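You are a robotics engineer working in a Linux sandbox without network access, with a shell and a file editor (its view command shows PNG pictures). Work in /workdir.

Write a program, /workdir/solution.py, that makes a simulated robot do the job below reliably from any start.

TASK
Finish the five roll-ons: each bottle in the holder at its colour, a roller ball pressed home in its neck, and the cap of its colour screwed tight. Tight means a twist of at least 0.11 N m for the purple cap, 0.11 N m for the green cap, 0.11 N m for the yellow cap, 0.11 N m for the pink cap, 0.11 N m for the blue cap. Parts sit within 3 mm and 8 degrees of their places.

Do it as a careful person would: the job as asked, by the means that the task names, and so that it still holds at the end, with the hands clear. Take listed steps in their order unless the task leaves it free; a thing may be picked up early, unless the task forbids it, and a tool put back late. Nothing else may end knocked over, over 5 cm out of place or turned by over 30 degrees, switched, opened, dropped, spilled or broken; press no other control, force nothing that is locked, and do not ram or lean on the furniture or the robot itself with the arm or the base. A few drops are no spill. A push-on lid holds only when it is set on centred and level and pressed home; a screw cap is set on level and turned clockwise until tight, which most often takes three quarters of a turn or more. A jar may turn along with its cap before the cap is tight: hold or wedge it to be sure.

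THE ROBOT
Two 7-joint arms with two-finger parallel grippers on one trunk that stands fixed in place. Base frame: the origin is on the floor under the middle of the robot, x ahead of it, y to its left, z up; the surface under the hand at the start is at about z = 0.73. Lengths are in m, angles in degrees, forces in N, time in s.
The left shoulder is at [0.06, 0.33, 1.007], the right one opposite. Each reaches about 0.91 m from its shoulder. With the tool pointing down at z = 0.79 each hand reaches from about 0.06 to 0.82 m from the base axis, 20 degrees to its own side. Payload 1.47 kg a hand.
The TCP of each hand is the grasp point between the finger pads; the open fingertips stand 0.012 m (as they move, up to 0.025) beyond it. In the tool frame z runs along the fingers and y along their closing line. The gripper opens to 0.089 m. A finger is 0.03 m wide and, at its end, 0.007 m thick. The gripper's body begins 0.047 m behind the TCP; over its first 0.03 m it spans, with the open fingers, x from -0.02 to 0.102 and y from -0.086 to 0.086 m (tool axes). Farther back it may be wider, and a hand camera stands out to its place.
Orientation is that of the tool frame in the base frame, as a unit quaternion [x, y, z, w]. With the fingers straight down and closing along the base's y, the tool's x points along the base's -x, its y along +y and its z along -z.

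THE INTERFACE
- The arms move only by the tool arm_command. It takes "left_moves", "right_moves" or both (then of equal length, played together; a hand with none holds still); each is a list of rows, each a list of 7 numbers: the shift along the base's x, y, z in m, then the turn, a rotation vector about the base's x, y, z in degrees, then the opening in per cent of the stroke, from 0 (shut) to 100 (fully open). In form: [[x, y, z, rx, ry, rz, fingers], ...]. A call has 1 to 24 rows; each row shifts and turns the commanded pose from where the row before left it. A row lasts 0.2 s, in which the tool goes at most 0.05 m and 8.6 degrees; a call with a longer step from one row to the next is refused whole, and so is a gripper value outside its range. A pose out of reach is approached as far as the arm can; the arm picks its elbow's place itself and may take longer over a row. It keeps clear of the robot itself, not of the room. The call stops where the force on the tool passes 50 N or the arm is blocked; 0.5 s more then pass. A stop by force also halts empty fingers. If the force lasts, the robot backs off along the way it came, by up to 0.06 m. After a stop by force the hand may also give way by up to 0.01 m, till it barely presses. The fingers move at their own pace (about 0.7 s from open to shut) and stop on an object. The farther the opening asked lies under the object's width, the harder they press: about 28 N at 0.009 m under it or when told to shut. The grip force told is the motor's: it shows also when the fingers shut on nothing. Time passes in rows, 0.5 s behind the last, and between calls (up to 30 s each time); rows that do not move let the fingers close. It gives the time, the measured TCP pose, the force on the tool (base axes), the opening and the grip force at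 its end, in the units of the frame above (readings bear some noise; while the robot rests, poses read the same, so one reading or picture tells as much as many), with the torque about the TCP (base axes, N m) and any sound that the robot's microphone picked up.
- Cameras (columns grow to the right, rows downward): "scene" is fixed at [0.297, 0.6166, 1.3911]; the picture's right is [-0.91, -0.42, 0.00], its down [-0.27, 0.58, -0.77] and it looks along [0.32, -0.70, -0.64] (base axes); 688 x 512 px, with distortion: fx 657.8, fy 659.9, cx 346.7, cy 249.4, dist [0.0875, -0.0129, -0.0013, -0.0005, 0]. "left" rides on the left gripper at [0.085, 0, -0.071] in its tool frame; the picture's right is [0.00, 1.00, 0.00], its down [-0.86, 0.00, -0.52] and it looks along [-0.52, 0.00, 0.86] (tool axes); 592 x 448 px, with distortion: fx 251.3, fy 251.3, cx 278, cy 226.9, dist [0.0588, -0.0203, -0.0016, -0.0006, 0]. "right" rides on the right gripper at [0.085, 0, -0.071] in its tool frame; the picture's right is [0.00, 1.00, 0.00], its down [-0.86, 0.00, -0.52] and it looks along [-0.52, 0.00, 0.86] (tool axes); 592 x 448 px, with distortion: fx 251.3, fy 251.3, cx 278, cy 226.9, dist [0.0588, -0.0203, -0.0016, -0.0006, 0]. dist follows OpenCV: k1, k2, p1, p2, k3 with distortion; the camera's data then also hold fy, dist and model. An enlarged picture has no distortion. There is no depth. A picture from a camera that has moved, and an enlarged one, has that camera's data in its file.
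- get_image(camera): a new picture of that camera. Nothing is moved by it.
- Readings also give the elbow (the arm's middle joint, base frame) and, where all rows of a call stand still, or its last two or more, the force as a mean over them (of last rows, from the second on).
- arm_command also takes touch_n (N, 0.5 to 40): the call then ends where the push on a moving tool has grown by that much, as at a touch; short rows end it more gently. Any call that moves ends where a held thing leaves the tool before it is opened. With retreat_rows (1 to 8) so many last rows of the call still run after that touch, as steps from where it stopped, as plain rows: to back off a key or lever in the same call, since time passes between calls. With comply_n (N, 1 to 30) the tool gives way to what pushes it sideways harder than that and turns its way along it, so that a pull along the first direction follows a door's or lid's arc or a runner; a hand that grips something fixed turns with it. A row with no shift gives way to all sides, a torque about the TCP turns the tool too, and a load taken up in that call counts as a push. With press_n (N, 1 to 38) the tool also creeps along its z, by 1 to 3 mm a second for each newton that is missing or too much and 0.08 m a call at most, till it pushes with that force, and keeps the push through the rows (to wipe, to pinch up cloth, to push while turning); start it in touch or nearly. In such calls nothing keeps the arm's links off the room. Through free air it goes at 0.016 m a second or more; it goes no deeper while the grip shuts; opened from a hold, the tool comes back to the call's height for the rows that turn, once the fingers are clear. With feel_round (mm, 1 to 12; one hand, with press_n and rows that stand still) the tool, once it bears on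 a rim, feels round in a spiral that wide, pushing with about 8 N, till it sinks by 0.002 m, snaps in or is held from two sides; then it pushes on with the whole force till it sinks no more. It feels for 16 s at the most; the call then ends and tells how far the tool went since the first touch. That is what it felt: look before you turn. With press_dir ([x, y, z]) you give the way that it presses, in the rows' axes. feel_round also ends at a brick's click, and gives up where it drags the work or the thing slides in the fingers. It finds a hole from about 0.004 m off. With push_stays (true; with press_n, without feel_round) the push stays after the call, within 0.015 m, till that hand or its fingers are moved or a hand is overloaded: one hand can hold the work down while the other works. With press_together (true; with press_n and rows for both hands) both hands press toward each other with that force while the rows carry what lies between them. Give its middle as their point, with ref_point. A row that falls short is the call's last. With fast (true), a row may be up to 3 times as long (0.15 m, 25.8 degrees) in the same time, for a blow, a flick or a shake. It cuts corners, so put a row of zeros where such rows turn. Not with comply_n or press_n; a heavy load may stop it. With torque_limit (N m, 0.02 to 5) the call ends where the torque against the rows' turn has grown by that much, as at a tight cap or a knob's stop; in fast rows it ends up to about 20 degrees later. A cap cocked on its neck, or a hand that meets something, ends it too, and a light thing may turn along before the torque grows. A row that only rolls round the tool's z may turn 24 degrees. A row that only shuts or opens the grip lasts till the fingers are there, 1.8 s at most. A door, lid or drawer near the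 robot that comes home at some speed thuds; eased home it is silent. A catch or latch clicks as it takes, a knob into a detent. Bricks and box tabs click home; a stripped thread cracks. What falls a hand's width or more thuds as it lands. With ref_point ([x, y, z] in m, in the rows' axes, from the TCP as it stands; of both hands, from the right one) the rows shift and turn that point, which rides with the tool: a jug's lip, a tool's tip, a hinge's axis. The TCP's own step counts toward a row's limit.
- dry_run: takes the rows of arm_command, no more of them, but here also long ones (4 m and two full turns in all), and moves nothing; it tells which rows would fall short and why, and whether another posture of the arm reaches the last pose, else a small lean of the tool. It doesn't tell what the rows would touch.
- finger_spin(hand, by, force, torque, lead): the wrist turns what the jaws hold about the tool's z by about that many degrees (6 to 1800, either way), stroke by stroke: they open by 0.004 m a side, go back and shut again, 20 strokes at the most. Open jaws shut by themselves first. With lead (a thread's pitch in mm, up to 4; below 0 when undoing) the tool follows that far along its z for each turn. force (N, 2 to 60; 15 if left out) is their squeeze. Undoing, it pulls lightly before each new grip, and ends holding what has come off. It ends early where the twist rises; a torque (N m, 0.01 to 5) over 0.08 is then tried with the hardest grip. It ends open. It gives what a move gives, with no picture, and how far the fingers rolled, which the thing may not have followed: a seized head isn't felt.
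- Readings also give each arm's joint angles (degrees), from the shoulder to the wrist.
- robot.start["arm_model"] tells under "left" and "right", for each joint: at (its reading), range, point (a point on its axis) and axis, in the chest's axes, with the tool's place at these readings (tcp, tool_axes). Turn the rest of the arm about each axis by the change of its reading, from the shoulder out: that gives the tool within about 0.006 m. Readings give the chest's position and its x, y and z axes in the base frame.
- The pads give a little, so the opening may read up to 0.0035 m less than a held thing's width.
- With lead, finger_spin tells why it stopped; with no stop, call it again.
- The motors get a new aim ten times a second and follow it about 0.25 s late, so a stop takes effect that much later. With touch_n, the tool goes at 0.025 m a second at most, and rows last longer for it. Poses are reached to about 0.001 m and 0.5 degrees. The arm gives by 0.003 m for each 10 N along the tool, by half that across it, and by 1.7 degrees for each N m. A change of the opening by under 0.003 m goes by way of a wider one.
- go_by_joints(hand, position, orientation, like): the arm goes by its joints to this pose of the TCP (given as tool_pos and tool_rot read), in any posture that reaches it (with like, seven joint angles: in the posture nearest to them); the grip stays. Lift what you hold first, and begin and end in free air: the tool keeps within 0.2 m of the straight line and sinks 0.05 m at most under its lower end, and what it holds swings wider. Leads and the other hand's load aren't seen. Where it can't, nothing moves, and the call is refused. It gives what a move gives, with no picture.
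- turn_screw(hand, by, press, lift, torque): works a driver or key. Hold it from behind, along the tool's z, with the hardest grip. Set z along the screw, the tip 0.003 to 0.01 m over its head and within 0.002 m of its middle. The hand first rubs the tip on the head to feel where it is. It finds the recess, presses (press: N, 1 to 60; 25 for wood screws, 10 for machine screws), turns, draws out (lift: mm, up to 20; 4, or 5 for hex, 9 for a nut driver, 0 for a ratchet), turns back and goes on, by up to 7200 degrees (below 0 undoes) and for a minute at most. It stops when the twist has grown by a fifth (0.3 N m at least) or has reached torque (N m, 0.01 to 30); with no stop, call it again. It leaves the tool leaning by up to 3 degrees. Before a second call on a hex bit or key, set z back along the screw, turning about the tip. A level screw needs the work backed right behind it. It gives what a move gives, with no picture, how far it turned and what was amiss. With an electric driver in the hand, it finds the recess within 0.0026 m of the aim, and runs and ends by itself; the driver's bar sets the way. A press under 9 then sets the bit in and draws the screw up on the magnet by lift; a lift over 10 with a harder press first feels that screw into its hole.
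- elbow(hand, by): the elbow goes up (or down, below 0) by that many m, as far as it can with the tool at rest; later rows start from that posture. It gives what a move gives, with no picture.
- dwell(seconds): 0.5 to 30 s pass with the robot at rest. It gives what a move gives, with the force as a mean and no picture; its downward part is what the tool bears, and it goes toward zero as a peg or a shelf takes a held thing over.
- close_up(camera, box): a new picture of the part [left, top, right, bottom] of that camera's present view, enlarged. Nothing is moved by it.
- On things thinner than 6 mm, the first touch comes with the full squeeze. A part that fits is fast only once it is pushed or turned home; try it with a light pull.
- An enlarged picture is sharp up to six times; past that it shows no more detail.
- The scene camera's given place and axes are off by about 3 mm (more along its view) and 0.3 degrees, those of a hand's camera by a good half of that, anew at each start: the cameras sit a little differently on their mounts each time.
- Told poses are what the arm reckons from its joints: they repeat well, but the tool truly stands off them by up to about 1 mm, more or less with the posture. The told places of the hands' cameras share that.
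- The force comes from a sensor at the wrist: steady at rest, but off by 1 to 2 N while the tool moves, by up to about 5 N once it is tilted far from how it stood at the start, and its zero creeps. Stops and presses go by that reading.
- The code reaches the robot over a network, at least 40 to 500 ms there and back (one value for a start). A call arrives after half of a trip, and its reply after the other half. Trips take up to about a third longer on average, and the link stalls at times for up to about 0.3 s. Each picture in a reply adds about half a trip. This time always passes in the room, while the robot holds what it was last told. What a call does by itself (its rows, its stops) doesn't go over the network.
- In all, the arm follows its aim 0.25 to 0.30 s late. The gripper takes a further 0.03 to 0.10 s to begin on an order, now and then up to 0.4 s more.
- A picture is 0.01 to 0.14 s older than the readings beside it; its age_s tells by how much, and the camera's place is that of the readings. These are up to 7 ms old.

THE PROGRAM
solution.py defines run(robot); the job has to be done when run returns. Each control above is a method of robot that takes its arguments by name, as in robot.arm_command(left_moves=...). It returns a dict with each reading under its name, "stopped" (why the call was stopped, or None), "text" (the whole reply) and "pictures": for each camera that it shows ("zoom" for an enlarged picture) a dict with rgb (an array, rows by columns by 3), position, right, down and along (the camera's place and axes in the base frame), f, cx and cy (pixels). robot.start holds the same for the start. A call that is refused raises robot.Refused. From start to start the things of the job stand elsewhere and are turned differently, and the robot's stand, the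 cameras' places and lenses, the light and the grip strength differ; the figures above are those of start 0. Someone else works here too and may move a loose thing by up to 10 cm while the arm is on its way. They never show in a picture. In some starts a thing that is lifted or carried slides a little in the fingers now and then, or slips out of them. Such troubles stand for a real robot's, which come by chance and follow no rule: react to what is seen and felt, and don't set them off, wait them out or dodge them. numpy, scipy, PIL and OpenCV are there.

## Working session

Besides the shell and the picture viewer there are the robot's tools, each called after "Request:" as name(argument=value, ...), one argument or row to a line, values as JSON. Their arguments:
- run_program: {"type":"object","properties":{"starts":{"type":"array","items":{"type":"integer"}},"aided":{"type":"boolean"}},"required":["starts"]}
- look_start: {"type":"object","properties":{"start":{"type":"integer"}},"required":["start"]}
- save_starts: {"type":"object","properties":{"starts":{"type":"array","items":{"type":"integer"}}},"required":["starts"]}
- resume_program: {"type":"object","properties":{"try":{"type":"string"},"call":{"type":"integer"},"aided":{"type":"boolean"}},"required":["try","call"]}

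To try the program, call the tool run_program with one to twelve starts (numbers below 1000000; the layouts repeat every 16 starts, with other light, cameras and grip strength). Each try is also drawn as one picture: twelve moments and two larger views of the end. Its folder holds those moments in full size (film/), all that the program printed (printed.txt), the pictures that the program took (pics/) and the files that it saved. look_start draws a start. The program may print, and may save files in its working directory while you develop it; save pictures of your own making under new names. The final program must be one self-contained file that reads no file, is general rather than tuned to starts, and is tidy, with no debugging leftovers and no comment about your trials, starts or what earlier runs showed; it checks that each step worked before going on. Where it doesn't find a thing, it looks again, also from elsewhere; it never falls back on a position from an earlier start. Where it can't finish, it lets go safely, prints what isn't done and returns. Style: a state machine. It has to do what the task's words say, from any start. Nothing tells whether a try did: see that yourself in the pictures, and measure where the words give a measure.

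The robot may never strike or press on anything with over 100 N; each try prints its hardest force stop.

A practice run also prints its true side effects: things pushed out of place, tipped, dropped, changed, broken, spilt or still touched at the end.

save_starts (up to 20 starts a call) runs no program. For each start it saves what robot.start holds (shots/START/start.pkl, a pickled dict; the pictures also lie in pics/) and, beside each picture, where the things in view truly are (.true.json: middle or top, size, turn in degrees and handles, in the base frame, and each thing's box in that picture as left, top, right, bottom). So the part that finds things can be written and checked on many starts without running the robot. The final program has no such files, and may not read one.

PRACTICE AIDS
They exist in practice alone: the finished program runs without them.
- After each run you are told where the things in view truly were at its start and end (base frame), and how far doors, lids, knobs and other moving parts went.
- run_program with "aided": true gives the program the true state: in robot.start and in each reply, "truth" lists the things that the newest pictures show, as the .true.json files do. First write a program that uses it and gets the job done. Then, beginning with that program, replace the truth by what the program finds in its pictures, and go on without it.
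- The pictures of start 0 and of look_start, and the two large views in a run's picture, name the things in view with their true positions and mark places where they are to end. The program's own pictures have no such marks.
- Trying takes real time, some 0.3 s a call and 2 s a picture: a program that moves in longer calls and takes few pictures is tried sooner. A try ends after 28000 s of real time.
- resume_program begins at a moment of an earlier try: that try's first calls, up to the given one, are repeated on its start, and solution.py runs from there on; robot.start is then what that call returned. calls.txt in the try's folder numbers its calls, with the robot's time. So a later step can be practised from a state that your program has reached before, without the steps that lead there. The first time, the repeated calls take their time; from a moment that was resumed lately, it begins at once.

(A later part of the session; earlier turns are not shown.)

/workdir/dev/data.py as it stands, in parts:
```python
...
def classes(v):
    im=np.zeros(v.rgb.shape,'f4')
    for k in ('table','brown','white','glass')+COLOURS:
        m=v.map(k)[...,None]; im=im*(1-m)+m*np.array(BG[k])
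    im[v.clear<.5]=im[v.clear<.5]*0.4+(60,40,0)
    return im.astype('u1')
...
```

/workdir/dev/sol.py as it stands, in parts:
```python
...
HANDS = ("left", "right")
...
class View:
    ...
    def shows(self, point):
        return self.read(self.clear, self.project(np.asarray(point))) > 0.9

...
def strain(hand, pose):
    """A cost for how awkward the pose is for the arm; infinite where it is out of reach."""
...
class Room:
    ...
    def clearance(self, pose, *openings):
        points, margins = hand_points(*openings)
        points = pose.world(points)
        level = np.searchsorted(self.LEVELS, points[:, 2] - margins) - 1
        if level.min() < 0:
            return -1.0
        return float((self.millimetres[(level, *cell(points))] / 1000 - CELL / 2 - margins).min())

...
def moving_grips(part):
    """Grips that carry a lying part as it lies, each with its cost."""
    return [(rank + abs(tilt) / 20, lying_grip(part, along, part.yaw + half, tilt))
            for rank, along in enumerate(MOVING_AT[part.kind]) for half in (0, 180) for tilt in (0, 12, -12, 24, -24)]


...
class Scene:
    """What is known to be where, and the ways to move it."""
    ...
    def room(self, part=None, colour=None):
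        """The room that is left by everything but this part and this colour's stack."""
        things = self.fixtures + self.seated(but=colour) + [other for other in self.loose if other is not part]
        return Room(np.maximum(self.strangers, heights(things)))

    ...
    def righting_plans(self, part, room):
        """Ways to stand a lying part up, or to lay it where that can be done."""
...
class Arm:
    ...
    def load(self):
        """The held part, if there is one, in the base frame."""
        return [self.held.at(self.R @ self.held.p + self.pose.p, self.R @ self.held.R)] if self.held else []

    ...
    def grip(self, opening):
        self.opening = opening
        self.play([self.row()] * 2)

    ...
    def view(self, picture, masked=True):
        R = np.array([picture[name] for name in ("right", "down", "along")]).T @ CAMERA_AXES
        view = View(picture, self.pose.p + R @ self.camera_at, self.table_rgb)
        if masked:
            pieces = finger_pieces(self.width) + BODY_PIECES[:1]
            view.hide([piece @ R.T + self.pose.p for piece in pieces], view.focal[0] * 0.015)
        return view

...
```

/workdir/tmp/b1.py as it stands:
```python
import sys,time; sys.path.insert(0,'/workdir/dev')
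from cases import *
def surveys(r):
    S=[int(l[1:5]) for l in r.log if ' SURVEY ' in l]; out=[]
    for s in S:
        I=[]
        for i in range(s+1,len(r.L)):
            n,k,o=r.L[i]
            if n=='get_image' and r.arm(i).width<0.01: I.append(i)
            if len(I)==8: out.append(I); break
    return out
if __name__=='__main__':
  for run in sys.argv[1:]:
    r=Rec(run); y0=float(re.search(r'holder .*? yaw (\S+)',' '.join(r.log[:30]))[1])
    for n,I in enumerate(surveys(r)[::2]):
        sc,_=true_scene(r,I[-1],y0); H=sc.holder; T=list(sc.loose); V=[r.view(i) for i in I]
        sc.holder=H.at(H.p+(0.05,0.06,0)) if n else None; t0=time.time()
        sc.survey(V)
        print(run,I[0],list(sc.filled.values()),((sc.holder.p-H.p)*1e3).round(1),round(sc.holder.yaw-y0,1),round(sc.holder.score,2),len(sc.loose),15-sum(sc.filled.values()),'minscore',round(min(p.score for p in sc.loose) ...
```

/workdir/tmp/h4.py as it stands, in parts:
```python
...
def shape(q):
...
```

View /workdir/tmp/a.png

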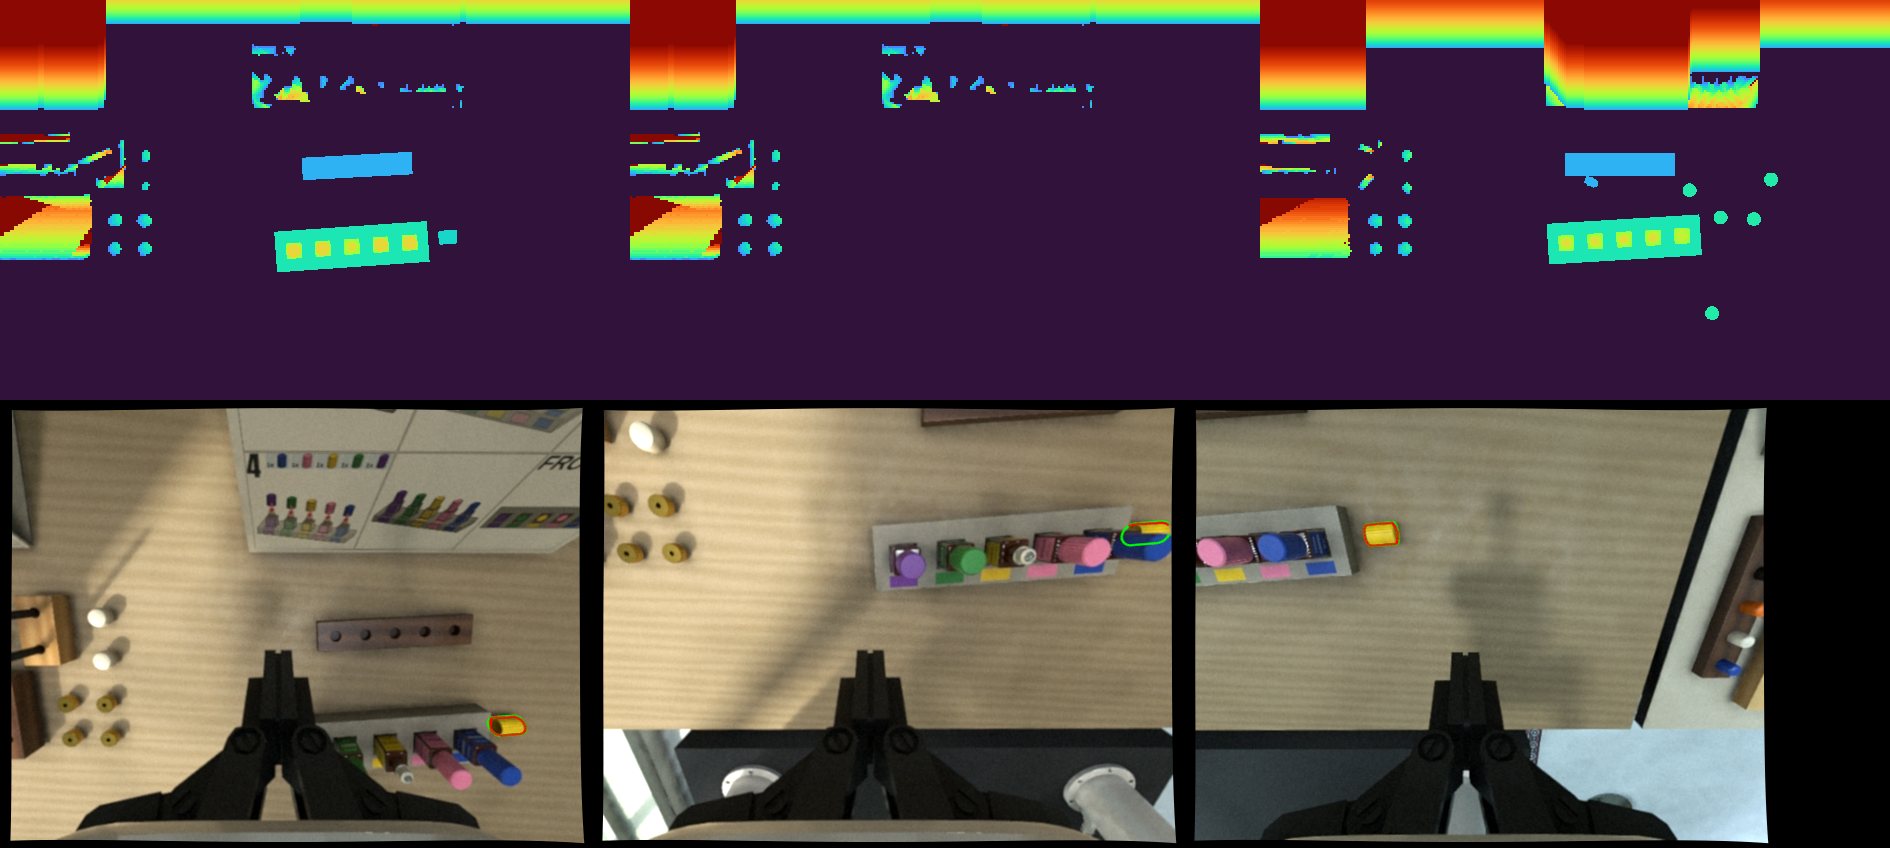

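```bash
cd /workdir && cat > tmp/g6.py <<'E'
import sys,time; sys.path.insert(0,'/workdir/dev'); sys.path.insert(0,'/workdir/tmp')
from b1 import *
r=Rec('017_start19'); I=[I for I in surveys(r) if I[0]<634][-1]; V=[r.view(i) for i in I]
W=[v for v in V if v.shows(np.array([.82,-.05,.78]))]
im=np.vstack([np.hstack([bgr(v) for v in W]),np.hstack([classes(v) for v in W])])
cv2.imwrite('tmp/a.png',cv2.resize(im,None,fx=1800/im.shape[1],fy=1800/im.shape[1],interpolation=cv2.INTER_AREA))
sc=Scene(); sc.holder,sc.rack,sc.loose,sc.strangers,sc.filled=pickle.load(open('tmp/hard_19.pkl','rb'))
part=sc.loose[0]; room=sc.room(part)
for e,g in moving_grips(part): print(e,g.p,round(g.yaw),g.tilt,[round(strain(h,g),1) for h in HANDS],round(room.clearance(g,.026,.041),4),round(room.clearance(g,.026,.034),4))
for p in sc.righting_plans(part,room): print(p.hand,p.cost,p.grip.yaw,p.grip.tilt,p.release and p.release.p)
E
python3 tmp/g6.py
```

```text
0.0 [ 0.5246 -0.2365  0.761 ] 94 0 [inf, np.float64(0.6)] -0.009 -0.009
0.6 [ 0.525  -0.2417  0.7605] 94 12 [inf, np.float64(0.7)] -0.009 -0.009
0.6 [ 0.5242 -0.2313  0.7605] 94 -12 [inf, np.float64(0.5)] -0.009 -0.009
1.2 [ 0.5254 -0.2466  0.7601] 94 24 [inf, np.float64(0.9)] 0.0245 0.0245
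1.2 [ 0.5238 -0.2263  0.7601] 94 -24 [inf, np.float64(0.5)] -0.009 -0.009
0.0 [ 0.5246 -0.2365  0.761 ] 274 0 [inf, np.float64(0.8)] -0.001 -0.001
0.6 [ 0.5242 -0.2313  0.7605] 274 12 [np.float64(0.3), np.float64(0.9)] -0.009 -0.009
0.6 [ 0.525  -0.2417  0.7605] 274 -12 [inf, np.float64(0.7)] 0.0225 0.0225
1.2 [ 0.5238 -0.2263  0.7601] 274 24 [np.float64(0.2), np.float64(1.1)] -0.009 -0.009
1.2 [ 0.5254 -0.2466  0.7601] 274 -24 [inf, np.float64(0.7)] 0.0245 0.0245
1.0 [ 0.5252 -0.2439  0.761 ] 94 0 [inf, np.float64(0.6)] -0.009 -0.009
1.6 [ 0.5256 -0.2491  0.7605] 94 12 [inf, np.float64(0.7)] -0.009 -0.009
1.6 [ 0.5248 -0.2387  0.7605] 94 -12 [inf, np.float64(0.5)] -0.009 -0.009
2.2 [ 0.526  -0.2541  0.7601] 94 24 [inf, np.float64(0.9)] 0.0325 0.0325
2.2 [ 0.5244 -0.2337  0.7601] 94 -24 [inf, np.float64(0.5)] -0.009 -0.009
1.0 [ 0.5252 -0.2439  0.761 ] 274 0 [inf, np.float64(0.8)] 0.005 0.005
1.6 [ 0.5248 -0.2387  0.7605] 274 12 [np.float64(0.6), np.float64(0.9)] -0.009 -0.009
1.6 [ 0.5256 -0.2491  0.7605] 274 -12 [inf, np.float64(0.7)] 0.0305 0.0305
2.2 [ 0.5244 -0.2337  0.7601] 274 24 [np.float64(0.2), np.float64(1.1)] -0.009 -0.009
2.2 [ 0.526  -0.2541  0.7601] 274 -24 [inf, np.float64(0.7)] 0.0325 0.0325
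2.0 [ 0.524 -0.229  0.761] 94 0 [inf, np.float64(0.6)] -0.009 -0.009
2.6 [ 0.5245 -0.2342  0.7605] 94 12 [inf, np.float64(0.7)] -0.009 -0.009
2.6 [ 0.5236 -0.2238  0.7605] 94 -12 [inf, np.float64(0.5)] -0.009 -0.009
3.2 [ 0.5248 -0.2392  0.7601] 94 24 [inf, np.float64(0.9)] 0.0165 0.0165
3.2 [ 0.5232 -0.2188  0.7601] 94 -24 [inf, np.float64(0.5)] -0.009 -0.009
2.0 [ 0.524 -0.229  0.761] 274 0 [inf, np.float64(0.8)] -0.009 -0.009
2.6 [ 0.5236 -0.2238  0.7605] 274 12 [np.float64(0.1), np.float64(0.9)] -0.009 -0.009
2.6 [ 0.5245 -0.2342  0.7605] 274 -12 [inf, np.float64(0.7)] 0.0155 0.0155
3.2 [ 0.5232 -0.2188  0.7601] 274 24 [np.float64(0.2), np.float64(1.1)] -0.009 -0.009
3.2 [ 0.5248 -0.2392  0.7601] 274 -24 [inf, np.float64(0.7)] 0.0165 0.0165
left inf 274.49026430317923 52 [0.439  0.234  0.7658]
right inf 94.49026430317925 24 None
right inf 274.49026430317923 -12 None
right inf 274.49026430317923 -24 None
right inf 94.49026430317925 24 None
right inf 274.49026430317923 0 None
right inf 274.49026430317923 -12 None
right inf 274.49026430317923 -24 None
right inf 94.49026430317925 24 None
right inf 274.49026430317923 -12 None
right inf 274.49026430317923 -24 None
right inf 274.49026430317923 52 [ 0.4455 -0.32    0.7658]
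right inf 94.49026430317925 24 None
right inf 274.49026430317923 -12 None
right inf 274.49026430317923 -24 None
right inf 94.49026430317925 24 None
right inf 274.49026430317923 0 None
right inf 274.49026430317923 -12 None
right inf 274.49026430317923 -24 None
right inf 94.49026430317925 24 None
right inf 274.49026430317923 -12 None
right inf 274.49026430317923 -24 None
```

View /workdir/tmp/a.png

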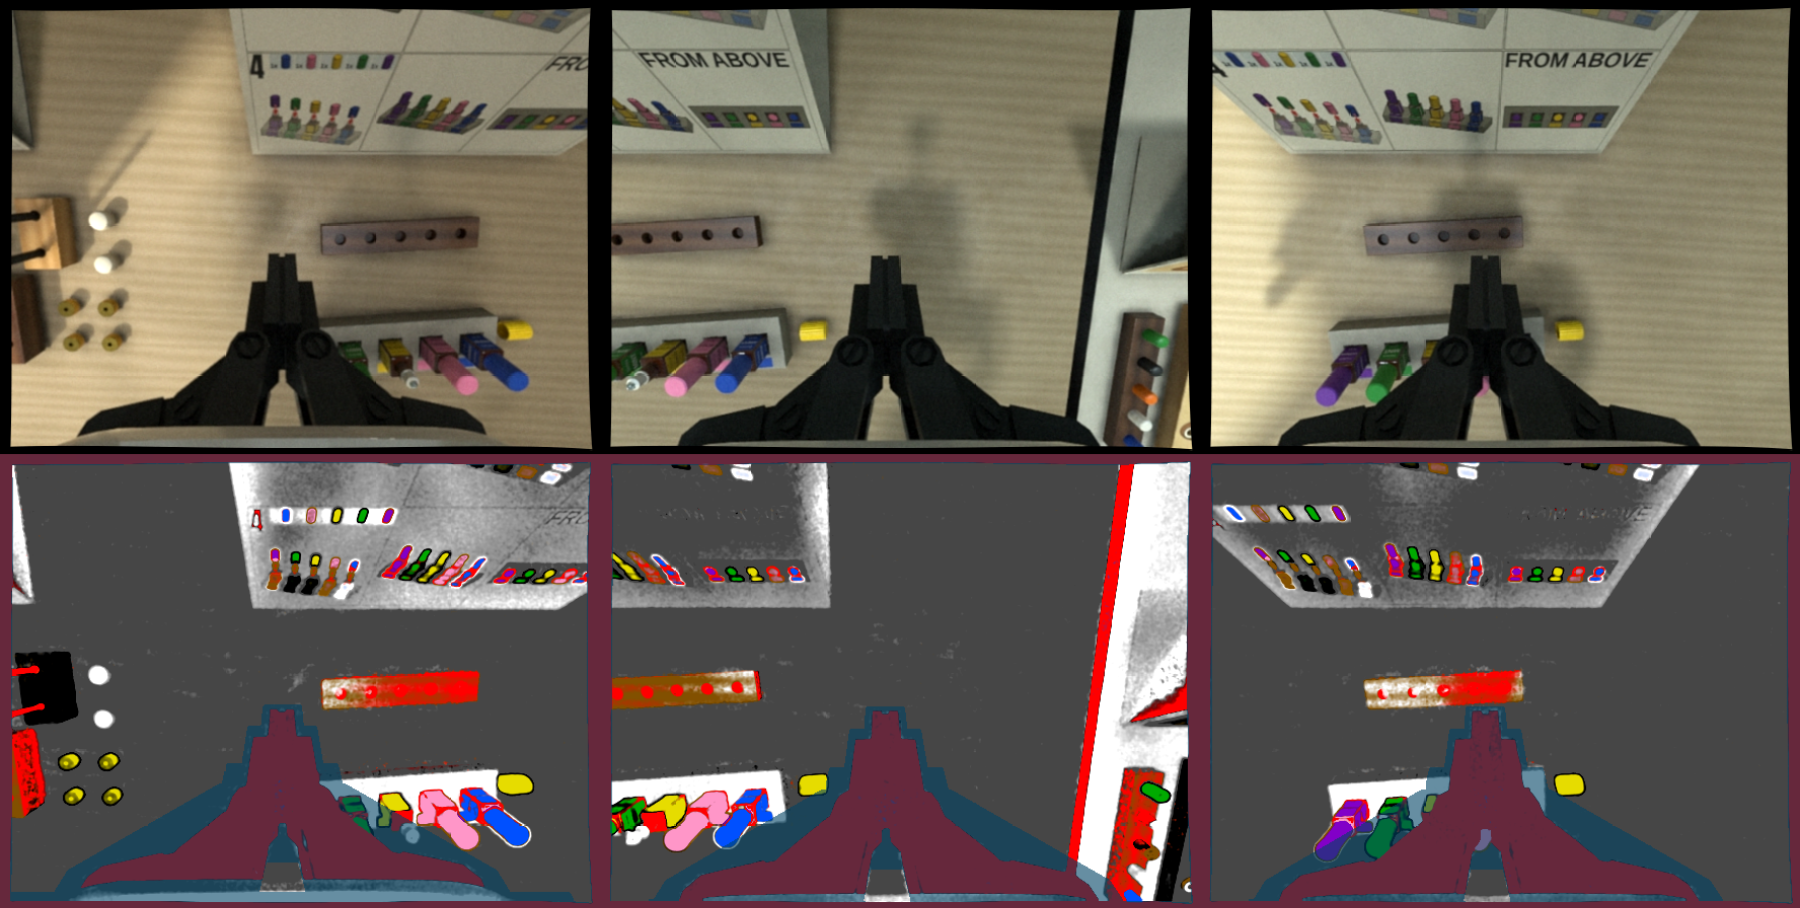

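```bash
cd /workdir && ls dev tmp | head -150 && wc -l dev/s*.py && cat dev/build.sh
```

```text
dev:
build.sh
cases.py
data.py
devlog.py
ed.py
s1_shapes.py
s2_view.py
s3_fit.py
s4_find.py
s5_plan.py
s6_scene.py
s7_arm.py
s8_job.py
sol.py
t_caps.py
t_chaos.py
t_lying.py
tape.py

tmp:
a.png
a1.py
a2.py
a3.py
a4.py
a5.py
a6.py
a7.py
a8.py
a9.py
b.png
b1.py
balls_011_start0.pkl
balls_011_start1.pkl
balls_011_start2.pkl
balls_011_start3.pkl
balls_011_start4.pkl
balls_011_start5.pkl
balls_011_start6.pkl
balls_011_start7.pkl
balls_014_start10.pkl
balls_014_start11.pkl
balls_014_start12.pkl
balls_014_start13.pkl
balls_014_start14.pkl
balls_014_start15.pkl
balls_014_start8.pkl
balls_014_start9.pkl
c.png
c1.py
c2.py
c3.py
c4.py
c5.py
c6.py
c7.py
colstat.py
d1.py
d2.py
d3.py
d4.py
d9.pkl
e1.py
e2.py
ends.pkl
f1.py
f2.py
f3.py
f4.py
g1.py
g2.py
g3.py
g4.py
g5.py
g6.py
h.png
h1.py
h2.py
h3.py
h4.py
hand.py
hard_18.pkl
hard_19.pkl
j.py
meas.py
mk.py
o1.txt
o2.txt
o3.txt
p1.py
p2.py
p3.py
p4.py
sc0.png
sc1.png
sc2.png
sc3.png
scene_0.pkl
scene_1.pkl
scene_10.pkl
scene_11.pkl
scene_12.pkl
scene_13.pkl
scene_14.pkl
scene_15.pkl
scene_2.pkl
scene_3.pkl
scene_4.pkl
scene_5.pkl
scene_6.pkl
scene_7.pkl
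scene_8.pkl
scene_9.pkl
show.py
sol_011.py
t1.py
t10.py
t2.py
t3.py
t4.py
t5.py
t6.py
t7.py
t8.py
t9.py
two.sh
   223 dev/s1_shapes.py
   140 dev/s2_view.py
   164 dev/s3_fit.py
   217 dev/s4_find.py
   239 dev/s5_plan.py
   218 dev/s6_scene.py
   145 dev/s7_arm.py
   420 dev/s8_job.py
  1766 dev/sol.py
  3532 total
#!/bin/bash
cd /workdir/dev && cat s[0-9]_*.py > sol.py
if [ "$1" = dev ]; then cat sol.py devlog.py > ../solution.py; fi
if [ "$1" = final ]; then cp sol.py ../solution.py; fi
```

```bash
cd /workdir && cat dev/s1*.py dev/s2*.py
```

```text
"""Finishes five roll-ons: bottles into the holder, roller balls pressed home, caps screwed tight.

The hand cameras find everything by fitting known shapes to the outlines in their pictures.
A state machine (class Job) then works through the parts: it looks at each one again just
before taking it, looks at it in the fingers before setting it down, and checks the result.
Lengths are in m, angles in degrees, forces in N; places are in the robot's base frame.
"""
import copy
import itertools
import re
from collections import Counter
from contextlib import suppress
from dataclasses import dataclass, replace
from functools import cache, cached_property

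import cv2
import numpy as np
from scipy import ndimage
from scipy.spatial.transform import Rotation

# ---------------------------------------------------------------------------- shapes

TABLE = 0.73
UP = np.array([0.0, 0.0, 1.0])
HANDS = ("left", "right")
SIDE = {"left": 1, "right": -1}
KINDS = ("bottle", "ball", "cap")  # in the order in which they go together
COLOURS = ("purple", "green", "yellow", "pink", "blue")

HOLDER_SIZE = (0.304, 0.0795, 0.032)
POCKET_PITCH = 0.058
POCKET_FLOOR = 0.012
PATCH_SIZE = (0.036, 0.015)  # the colour mark beside each pocket
PATCH_Y = -0.028
RACK_SIZE = (0.218, 0.043, 0.016)
RACK_PITCH = 0.042

LENGTH = {"bottle": 0.072, "ball": 0.026, "cap": 0.035}
WIDTH = {"bottle": 0.030, "ball": 0.015, "cap": 0.026}  # where the fingers hold it
BALL_STEM = 0.009
LABEL = ((-0.01226, 0.01226), (0.0218, 0.054))  # on each of a bottle's sides


class Trouble(Exception):
    """A step did not work."""


class OutOfReach(Trouble):
    """An arm did not get to the pose asked for."""


def turn(axis, degrees):
    c, s = np.cos(np.radians(degrees)), np.sin(np.radians(degrees))
    return np.array({"y": [[c, 0, s], [0, 1, 0], [-s, 0, c]], "z": [[c, -s, 0], [s, c, 0], [0, 0, 1]]}[axis])


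def wrap(degrees, period=360):
    return (degrees + period / 2) % period - period / 2


def heading(vector):
    return float(np.degrees(np.arctan2(vector[1], vector[0])))


def gap(a, b):
    """Distance between two places as seen from above."""
    return float(np.hypot(a[0] - b[0], a[1] - b[1]))


def ramp(value, zero, one):
    return np.clip((value - zero) / (one - zero), 0, 1)


def box(xs, ys, zs):
    return np.array(list(itertools.product(xs, ys, zs)), float)


def block(size):
    return box((-size[0] / 2, size[0] / 2), (-size[1] / 2, size[1] / 2), (0, size[2]))


def lathe(*profile, corner=0.0, count=32):
    """Corners of a solid of (radius, height) rings; with a corner, of rounded squares."""
    angle = (np.arange(count) + 0.5) * 2 * np.pi / count
    round_ = np.c_[np.cos(angle), np.sin(angle)]
    return np.vstack([np.c_[r * round_ + corner * np.sign(round_), np.full(count, z)]
                      for r, z in profile])


# Each shape is a list of convex pieces, with its origin under the middle of its base.
SHAPES = {
    "bottle": [lathe((0.0007, 0), (0.003, 0.0022), (0.003, 0.056), (0.0024, 0.0567), corner=0.0117),
               lathe((0.0105, 0.0567), (0.0105, 0.068), (0.0092, 0.072))],
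    "ball": [lathe((0.0052, 0), (0.0062, 0.0012), (0.0062, 0.0092)),
             lathe((0.0088, 0.0092), (0.0088, 0.0102)),
             lathe((0.00755, 0.0102), (0.00755, 0.0202), (0.0039, 0.0245), (0.0015, 0.0258))],
    "cap": [lathe((0.0123, 0), (0.01295, 0.0006), (0.01295, 0.033), (0.0116, 0.035))],
    "holder": [block(HOLDER_SIZE)],
    "rack": [block(RACK_SIZE)],
}


class Thing:
    """A shape at a pose. Its own z runs from its base to its top.

    The holder's colour is the list of its marks, in the order of its pockets.
    """

    def __init__(self, kind, colour, p, R=np.eye(3), sunk=0.0):
        self.kind, self.colour = kind, colour
        self.p, self.R = np.array(p, float), R
        self.sunk = sunk  # how much of its length is hidden in a hole
        self.score = 0.0  # how well its outline matched the pictures, 0 to 1

    def __str__(self):
        return f"{self.colour or 'roller'} {self.kind}"

    def at(self, p, R=None):
        thing = copy.copy(self)
        thing.p, thing.R = np.array(p, float), self.R if R is None else R
        return thing

    def flipped(self):
        """The part in the same place, end for end."""
        return self.at(self.world((0, 0, LENGTH[self.kind])), self.R @ turn("y", 180))

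    def world(self, local):
        return np.asarray(local) @ self.R.T + self.p

    def local(self, points):
        return (np.asarray(points) - self.p) @ self.R

    @property
    def pieces(self):
        return [self.world(piece) for piece in SHAPES[self.kind]]

    @property
    def middle(self):
        return self.world([0, 0, LENGTH.get(self.kind, 0) / 2])

    @property
    def axis(self):
        return self.R[:, 2]

    @property
    def yaw(self):
        return heading(self.axis if self.lying else self.R[:, 1]) - (0 if self.lying else 90)

    @property
    def upright(self):
        return self.axis[2] > 0.9

    @property
    def lying(self):
        return abs(self.axis[2]) < 0.5


def standing(kind, colour, xy, floor, yaw=0.0, sunk=0.0):
    return Thing(kind, colour, [xy[0], xy[1], floor], turn("z", yaw), sunk)


def resting(kind, colour, xy, floor, yaw, pitch):
    """A part with its middle over xy, pitched from upright toward yaw, touching the floor."""
    thing = Thing(kind, colour, np.zeros(3), turn("z", yaw) @ turn("y", pitch))
    thing.p = np.r_[np.asarray(xy[:2]) - thing.middle[:2], floor - np.vstack(thing.pieces)[:, 2].min()]
    return thing


def pocket(holder, colour):
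    """The middle of the floor of this colour's pocket."""
    return holder.world([(holder.colour.index(colour) - 2) * POCKET_PITCH, 0, POCKET_FLOOR])


def patch(index):
    """The corners of a pocket's colour mark, in the holder's own frame."""
    return block((*PATCH_SIZE, 0))[::2] + [(index - 2) * POCKET_PITCH, PATCH_Y, HOLDER_SIZE[2]]


# The hand, in the tool frame.
STROKE = 0.0888
CAMERA_AT = np.array([0.085, 0.0, -0.0705])
CAMERA_AXES = np.array([[0, 1, 0], [-0.856, 0, -0.517], [-0.517, 0, 0.856]])


def fingertip(opening):
    """How far the fingertips stand beyond the TCP: the fingers swing on links."""
    return float(np.interp(opening, (0, 0.015, 0.025, 0.04, 0.053, 0.0708, STROKE),
                           (0.0245, 0.0251, 0.0252, 0.024, 0.0224, 0.0186, 0.0124)))


def pad(half, corner, ys, tip):
    """A finger's end: a plate with two rounded corners."""
    angle = np.radians(np.arange(0, 91, 22.5))
    rim = [(half, tip - 0.04), *zip(half - corner * (1 - np.cos(angle)), tip - corner * (1 - np.sin(angle)))]
    return np.vstack([box((-x, x), ys, (z,)) for x, z in rim])


def finger_pieces(opening):
    y, tip = opening / 2, fingertip(opening)
    link_y = np.interp(opening, (0, 0.018, 0.04, STROKE), (0.052, 0.060, 0.070, 0.086))
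    link_z = np.interp(opening, (0, 0.018, 0.04, STROKE), (-0.040, -0.043, -0.049, -0.069))
    finger = [pad(0.016, 0.0042, (y, y + 0.007), tip),
              box((-0.008, 0.008), (y + 0.007, y + 0.014), (tip - 0.045, tip - 0.008)),
              box((-0.014, 0.014), (y, y + 0.018), (tip - 0.05, tip - 0.034)),
              np.vstack([box((-0.011, 0.011), (y + 0.004, y + 0.02), (tip - 0.04,)),
                         box((-0.011, 0.011), (link_y,), (link_z, link_z - 0.012)),
                         box((-0.011, 0.011), (0.012,), (-0.055,))])]
    return finger + [piece * (1, -1, 1) for piece in finger]


# Rubber and metal of the wide open fingers' ends, as they stand out in the hand camera's picture.
SHAPES["pads"] = [piece * (1, side, 1) for side in (1, -1) for piece in (
    pad(0.0146, 0.0028, (0.0445, 0.0465), 0.0110), pad(0.016, 0.0042, (0.0465, 0.0514), 0.0124))]

BODY_PIECES = [
    np.vstack([box((-0.021, 0.027), (-0.051, 0.051), (-0.05,)),
               box((-0.037, 0.037), (-0.051, 0.051), (-0.155,))]),
    box((-0.056, -0.032), (-0.017, 0.017), (-0.122, -0.08)),
    np.vstack([box((0.094,), (-0.014, 0.014), (-0.064,)), box((0.108,), (-0.014, 0.014), (-0.087,)),
               box((0.072,), (-0.014, 0.014), (-0.077,)), box((0.035,), (-0.014, 0.014), (-0.125,)),
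               box((0.087,), (-0.014, 0.014), (-0.102,))]),
    box((-0.04, 0.04), (-0.04, 0.04), (-0.155, -0.25)),
]


# ---------------------------------------------------------------------------- pictures

# Hues as (log red/green, log blue/green), taken relative to the table's colour.
HUES = {"purple": (0.47, 1.0), "green": (-0.85, -0.6), "yellow": (0.07, -1.2),
        "pink": (0.43, 0.41), "blue": (-0.52, 0.88)}


class View:
    """A picture without distortion, with its camera's pose and maps of what each pixel shows."""

    def __init__(self, picture, origin, table_rgb):
        self.origin = origin
        self.axes = np.array([picture[name] for name in ("right", "down", "along")], float)
        self.focal = np.array([picture["f"], picture.get("fy", picture["f"])], float)
        self.centre = np.array([picture["cx"], picture["cy"]], float)
        self.rgb = np.asarray(picture["rgb"], np.float32)
        self.clear = np.ones(self.rgb.shape[:2], np.float32)  # 0 where the hand is in the way
        if "dist" in picture:
            matrix = np.eye(3)
            matrix[[0, 1], [0, 1]], matrix[:2, 2] = self.focal, self.centre
            self.rgb, self.clear = (cv2.undistort(image, matrix, np.array(picture["dist"], float))
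                                    for image in (self.rgb, self.clear))
            self.clear = np.floor(self.clear + 1e-3)
        self.table_rgb = table_rgb
        self.maps = {}

    def depth(self, points):
        return (points - self.origin) @ self.axes[2]

    def project(self, points):
        seen = (points - self.origin) @ self.axes.T
        return seen[..., :2] / np.maximum(seen[..., 2:], 0.005) * self.focal + self.centre

    def facing(self, point, direction):
        """The cosine between this direction and the way from the point to the camera."""
        return direction @ (self.origin - point) / np.linalg.norm(self.origin - point)

    def scale(self, point):
        """Pixels to the metre at that point."""
        return self.focal[0] / max(self.depth(point), 0.02)

    @staticmethod
    def read(image, pixels):
        flat = np.asarray(pixels, np.float32).reshape(-1, 2)
        rows = np.pad(flat, ((0, -len(flat) % 1024), (0, 0))).reshape(-1, 1024, 2)
        if not len(flat):
            return np.zeros(pixels.shape[:-1] + image.shape[2:], np.float32)
        values = cv2.remap(image, rows, None, cv2.INTER_LINEAR).reshape(-1, *image.shape[2:])
        return values[:len(flat)].reshape(pixels.shape[:-1] + image.shape[2:])

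    def shows(self, point):
        return self.read(self.clear, self.project(np.asarray(point))) > 0.9

    def cover(self, pieces, margin=0):
        """Mask of the pixels that these convex pieces cover."""
        mask = np.zeros(self.clear.shape, np.uint8)
        for piece in pieces:
            if self.depth(piece).max() > 0.01:
                corners = np.clip(self.project(piece), -8000, 8000).round().astype(np.int32)
                cv2.fillConvexPoly(mask, cv2.convexHull(corners), 1)
        if margin > 0:
            mask = cv2.distanceTransform(1 - mask, cv2.DIST_L2, 3) <= margin
        return mask > 0

    def hide(self, pieces, margin):
        self.clear = self.clear * ~self.cover(pieces, margin)

    def without(self, things):
        """This view with these things masked out."""
        view = copy.copy(self)
        view.hide([piece for thing in things for piece in thing.pieces], self.focal[0] * 0.008)
        return view

    @cached_property
    def tones(self):
        """Per pixel: log red/green, log blue/green and log brightness, relative to the table.

        The table's hue is taken from nearby, as sunlight and lamps tint it unevenly.
        """
        logs = np.log((cv2.GaussianBlur(self.rgb, (0, 0), 0.8) + 3) / (self.table_rgb + 3))
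        logs = logs.astype(np.float32)
        red, blue, light = logs[..., 0] - logs[..., 1], logs[..., 2] - logs[..., 1], logs.mean(2)
        bare = (self.bare_table(red, blue, light) * self.clear).astype(np.float32)
        small = cv2.resize(np.dstack([red * bare, blue * bare, bare]), None, fx=1 / 8, fy=1 / 8,
                           interpolation=cv2.INTER_AREA)
        small = cv2.GaussianBlur(small, (0, 0), self.focal[0] / 120)
        tint = cv2.resize(small[..., :2] / (small[..., 2:] + 0.02), red.shape[::-1])
        return red - tint[..., 0], blue - tint[..., 1], light

    @staticmethod
    def bare_table(red, blue, light):
        pale, warm = 0.83 * blue - 0.55 * red, 0.83 * red + 0.55 * blue
        return (ramp(pale, 0.10, 0.06) * ramp(pale, -0.17, -0.11) * ramp(abs(warm), 0.08, 0.045)
                * ramp(light, -1.4, -1.1))

    @cached_property
    def contrast(self):
        """The picture with its hues stressed, for finding edges to a part of a pixel."""
        red, green, blue = cv2.split(cv2.GaussianBlur(self.rgb / self.table_rgb, (0, 0), 1.0))
        return np.dstack([2 * (red - green), 2 * (blue - green), green]).astype(np.float32)

    def map(self, name):
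        """How much each pixel looks like a colour, a kind of thing or the bare table, 0 to 1."""
        if name not in self.maps:
            self.maps[name] = self.classify(name).astype(np.float32)
        return self.maps[name]

    def classify(self, name):
        red, blue, light = self.tones
        pale, warm = 0.83 * blue - 0.55 * red, 0.83 * red + 0.55 * blue
        if name in HUES:
            hue = np.array(HUES[name]) / np.dot(HUES[name], HUES[name])
            along, across = red * hue[0] + blue * hue[1], blue * hue[0] - red * hue[1]
            like = ramp(along, 0.3, 0.6) * ramp(abs(across) / np.maximum(along, 0.3), 0.36, 0.2)
            rosy = ramp(red - 0.68 * blue, -0.03, 0.03)
            return like * {"pink": rosy, "purple": 1 - rosy}.get(name, 1)
        if name == "colour":
            return np.max([self.map(colour) for colour in COLOURS], axis=0)
        if name == "white":
            return ramp(pale, 0.02, 0.12) * ramp(abs(warm), 0.14, 0.07) * ramp(light, -1.3, -0.9)
        if name == "ball":  # a purer white than the sheen on the rack
            return ramp(pale, 0.02, 0.10) * ramp(abs(warm), 0.06, 0.03) * ramp(light, -1.3, -0.9)
        if name == "table":
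            return self.bare_table(red, blue, light)
        if name == "brown":
            return ramp(warm, 0.025, 0.08) * ramp(light, 0.3, 0.0) * (1 - self.map("colour"))
        if name == "black":
            return ramp(light - 3 * np.clip(pale, 0, 0.15), -0.75, -1.1)
        if name == "glass":
            return np.maximum(self.map("brown") * ramp(light, -0.4, -0.8), ramp(light, -1.1, -1.5))
        return np.maximum(self.map("glass"), self.map(name.split()[0]))  # "<colour> bottle"


def table_colour(views):
    """The colour of the table, which fills most of the survey pictures."""
    spots = box(np.linspace(0.32, 0.76, 23), np.linspace(-0.4, 0.4, 41), (TABLE,))
    return np.median(np.vstack([view.read(view.rgb, view.project(spots[view.shows(spots)]))
                                for view in views]), axis=0)
```

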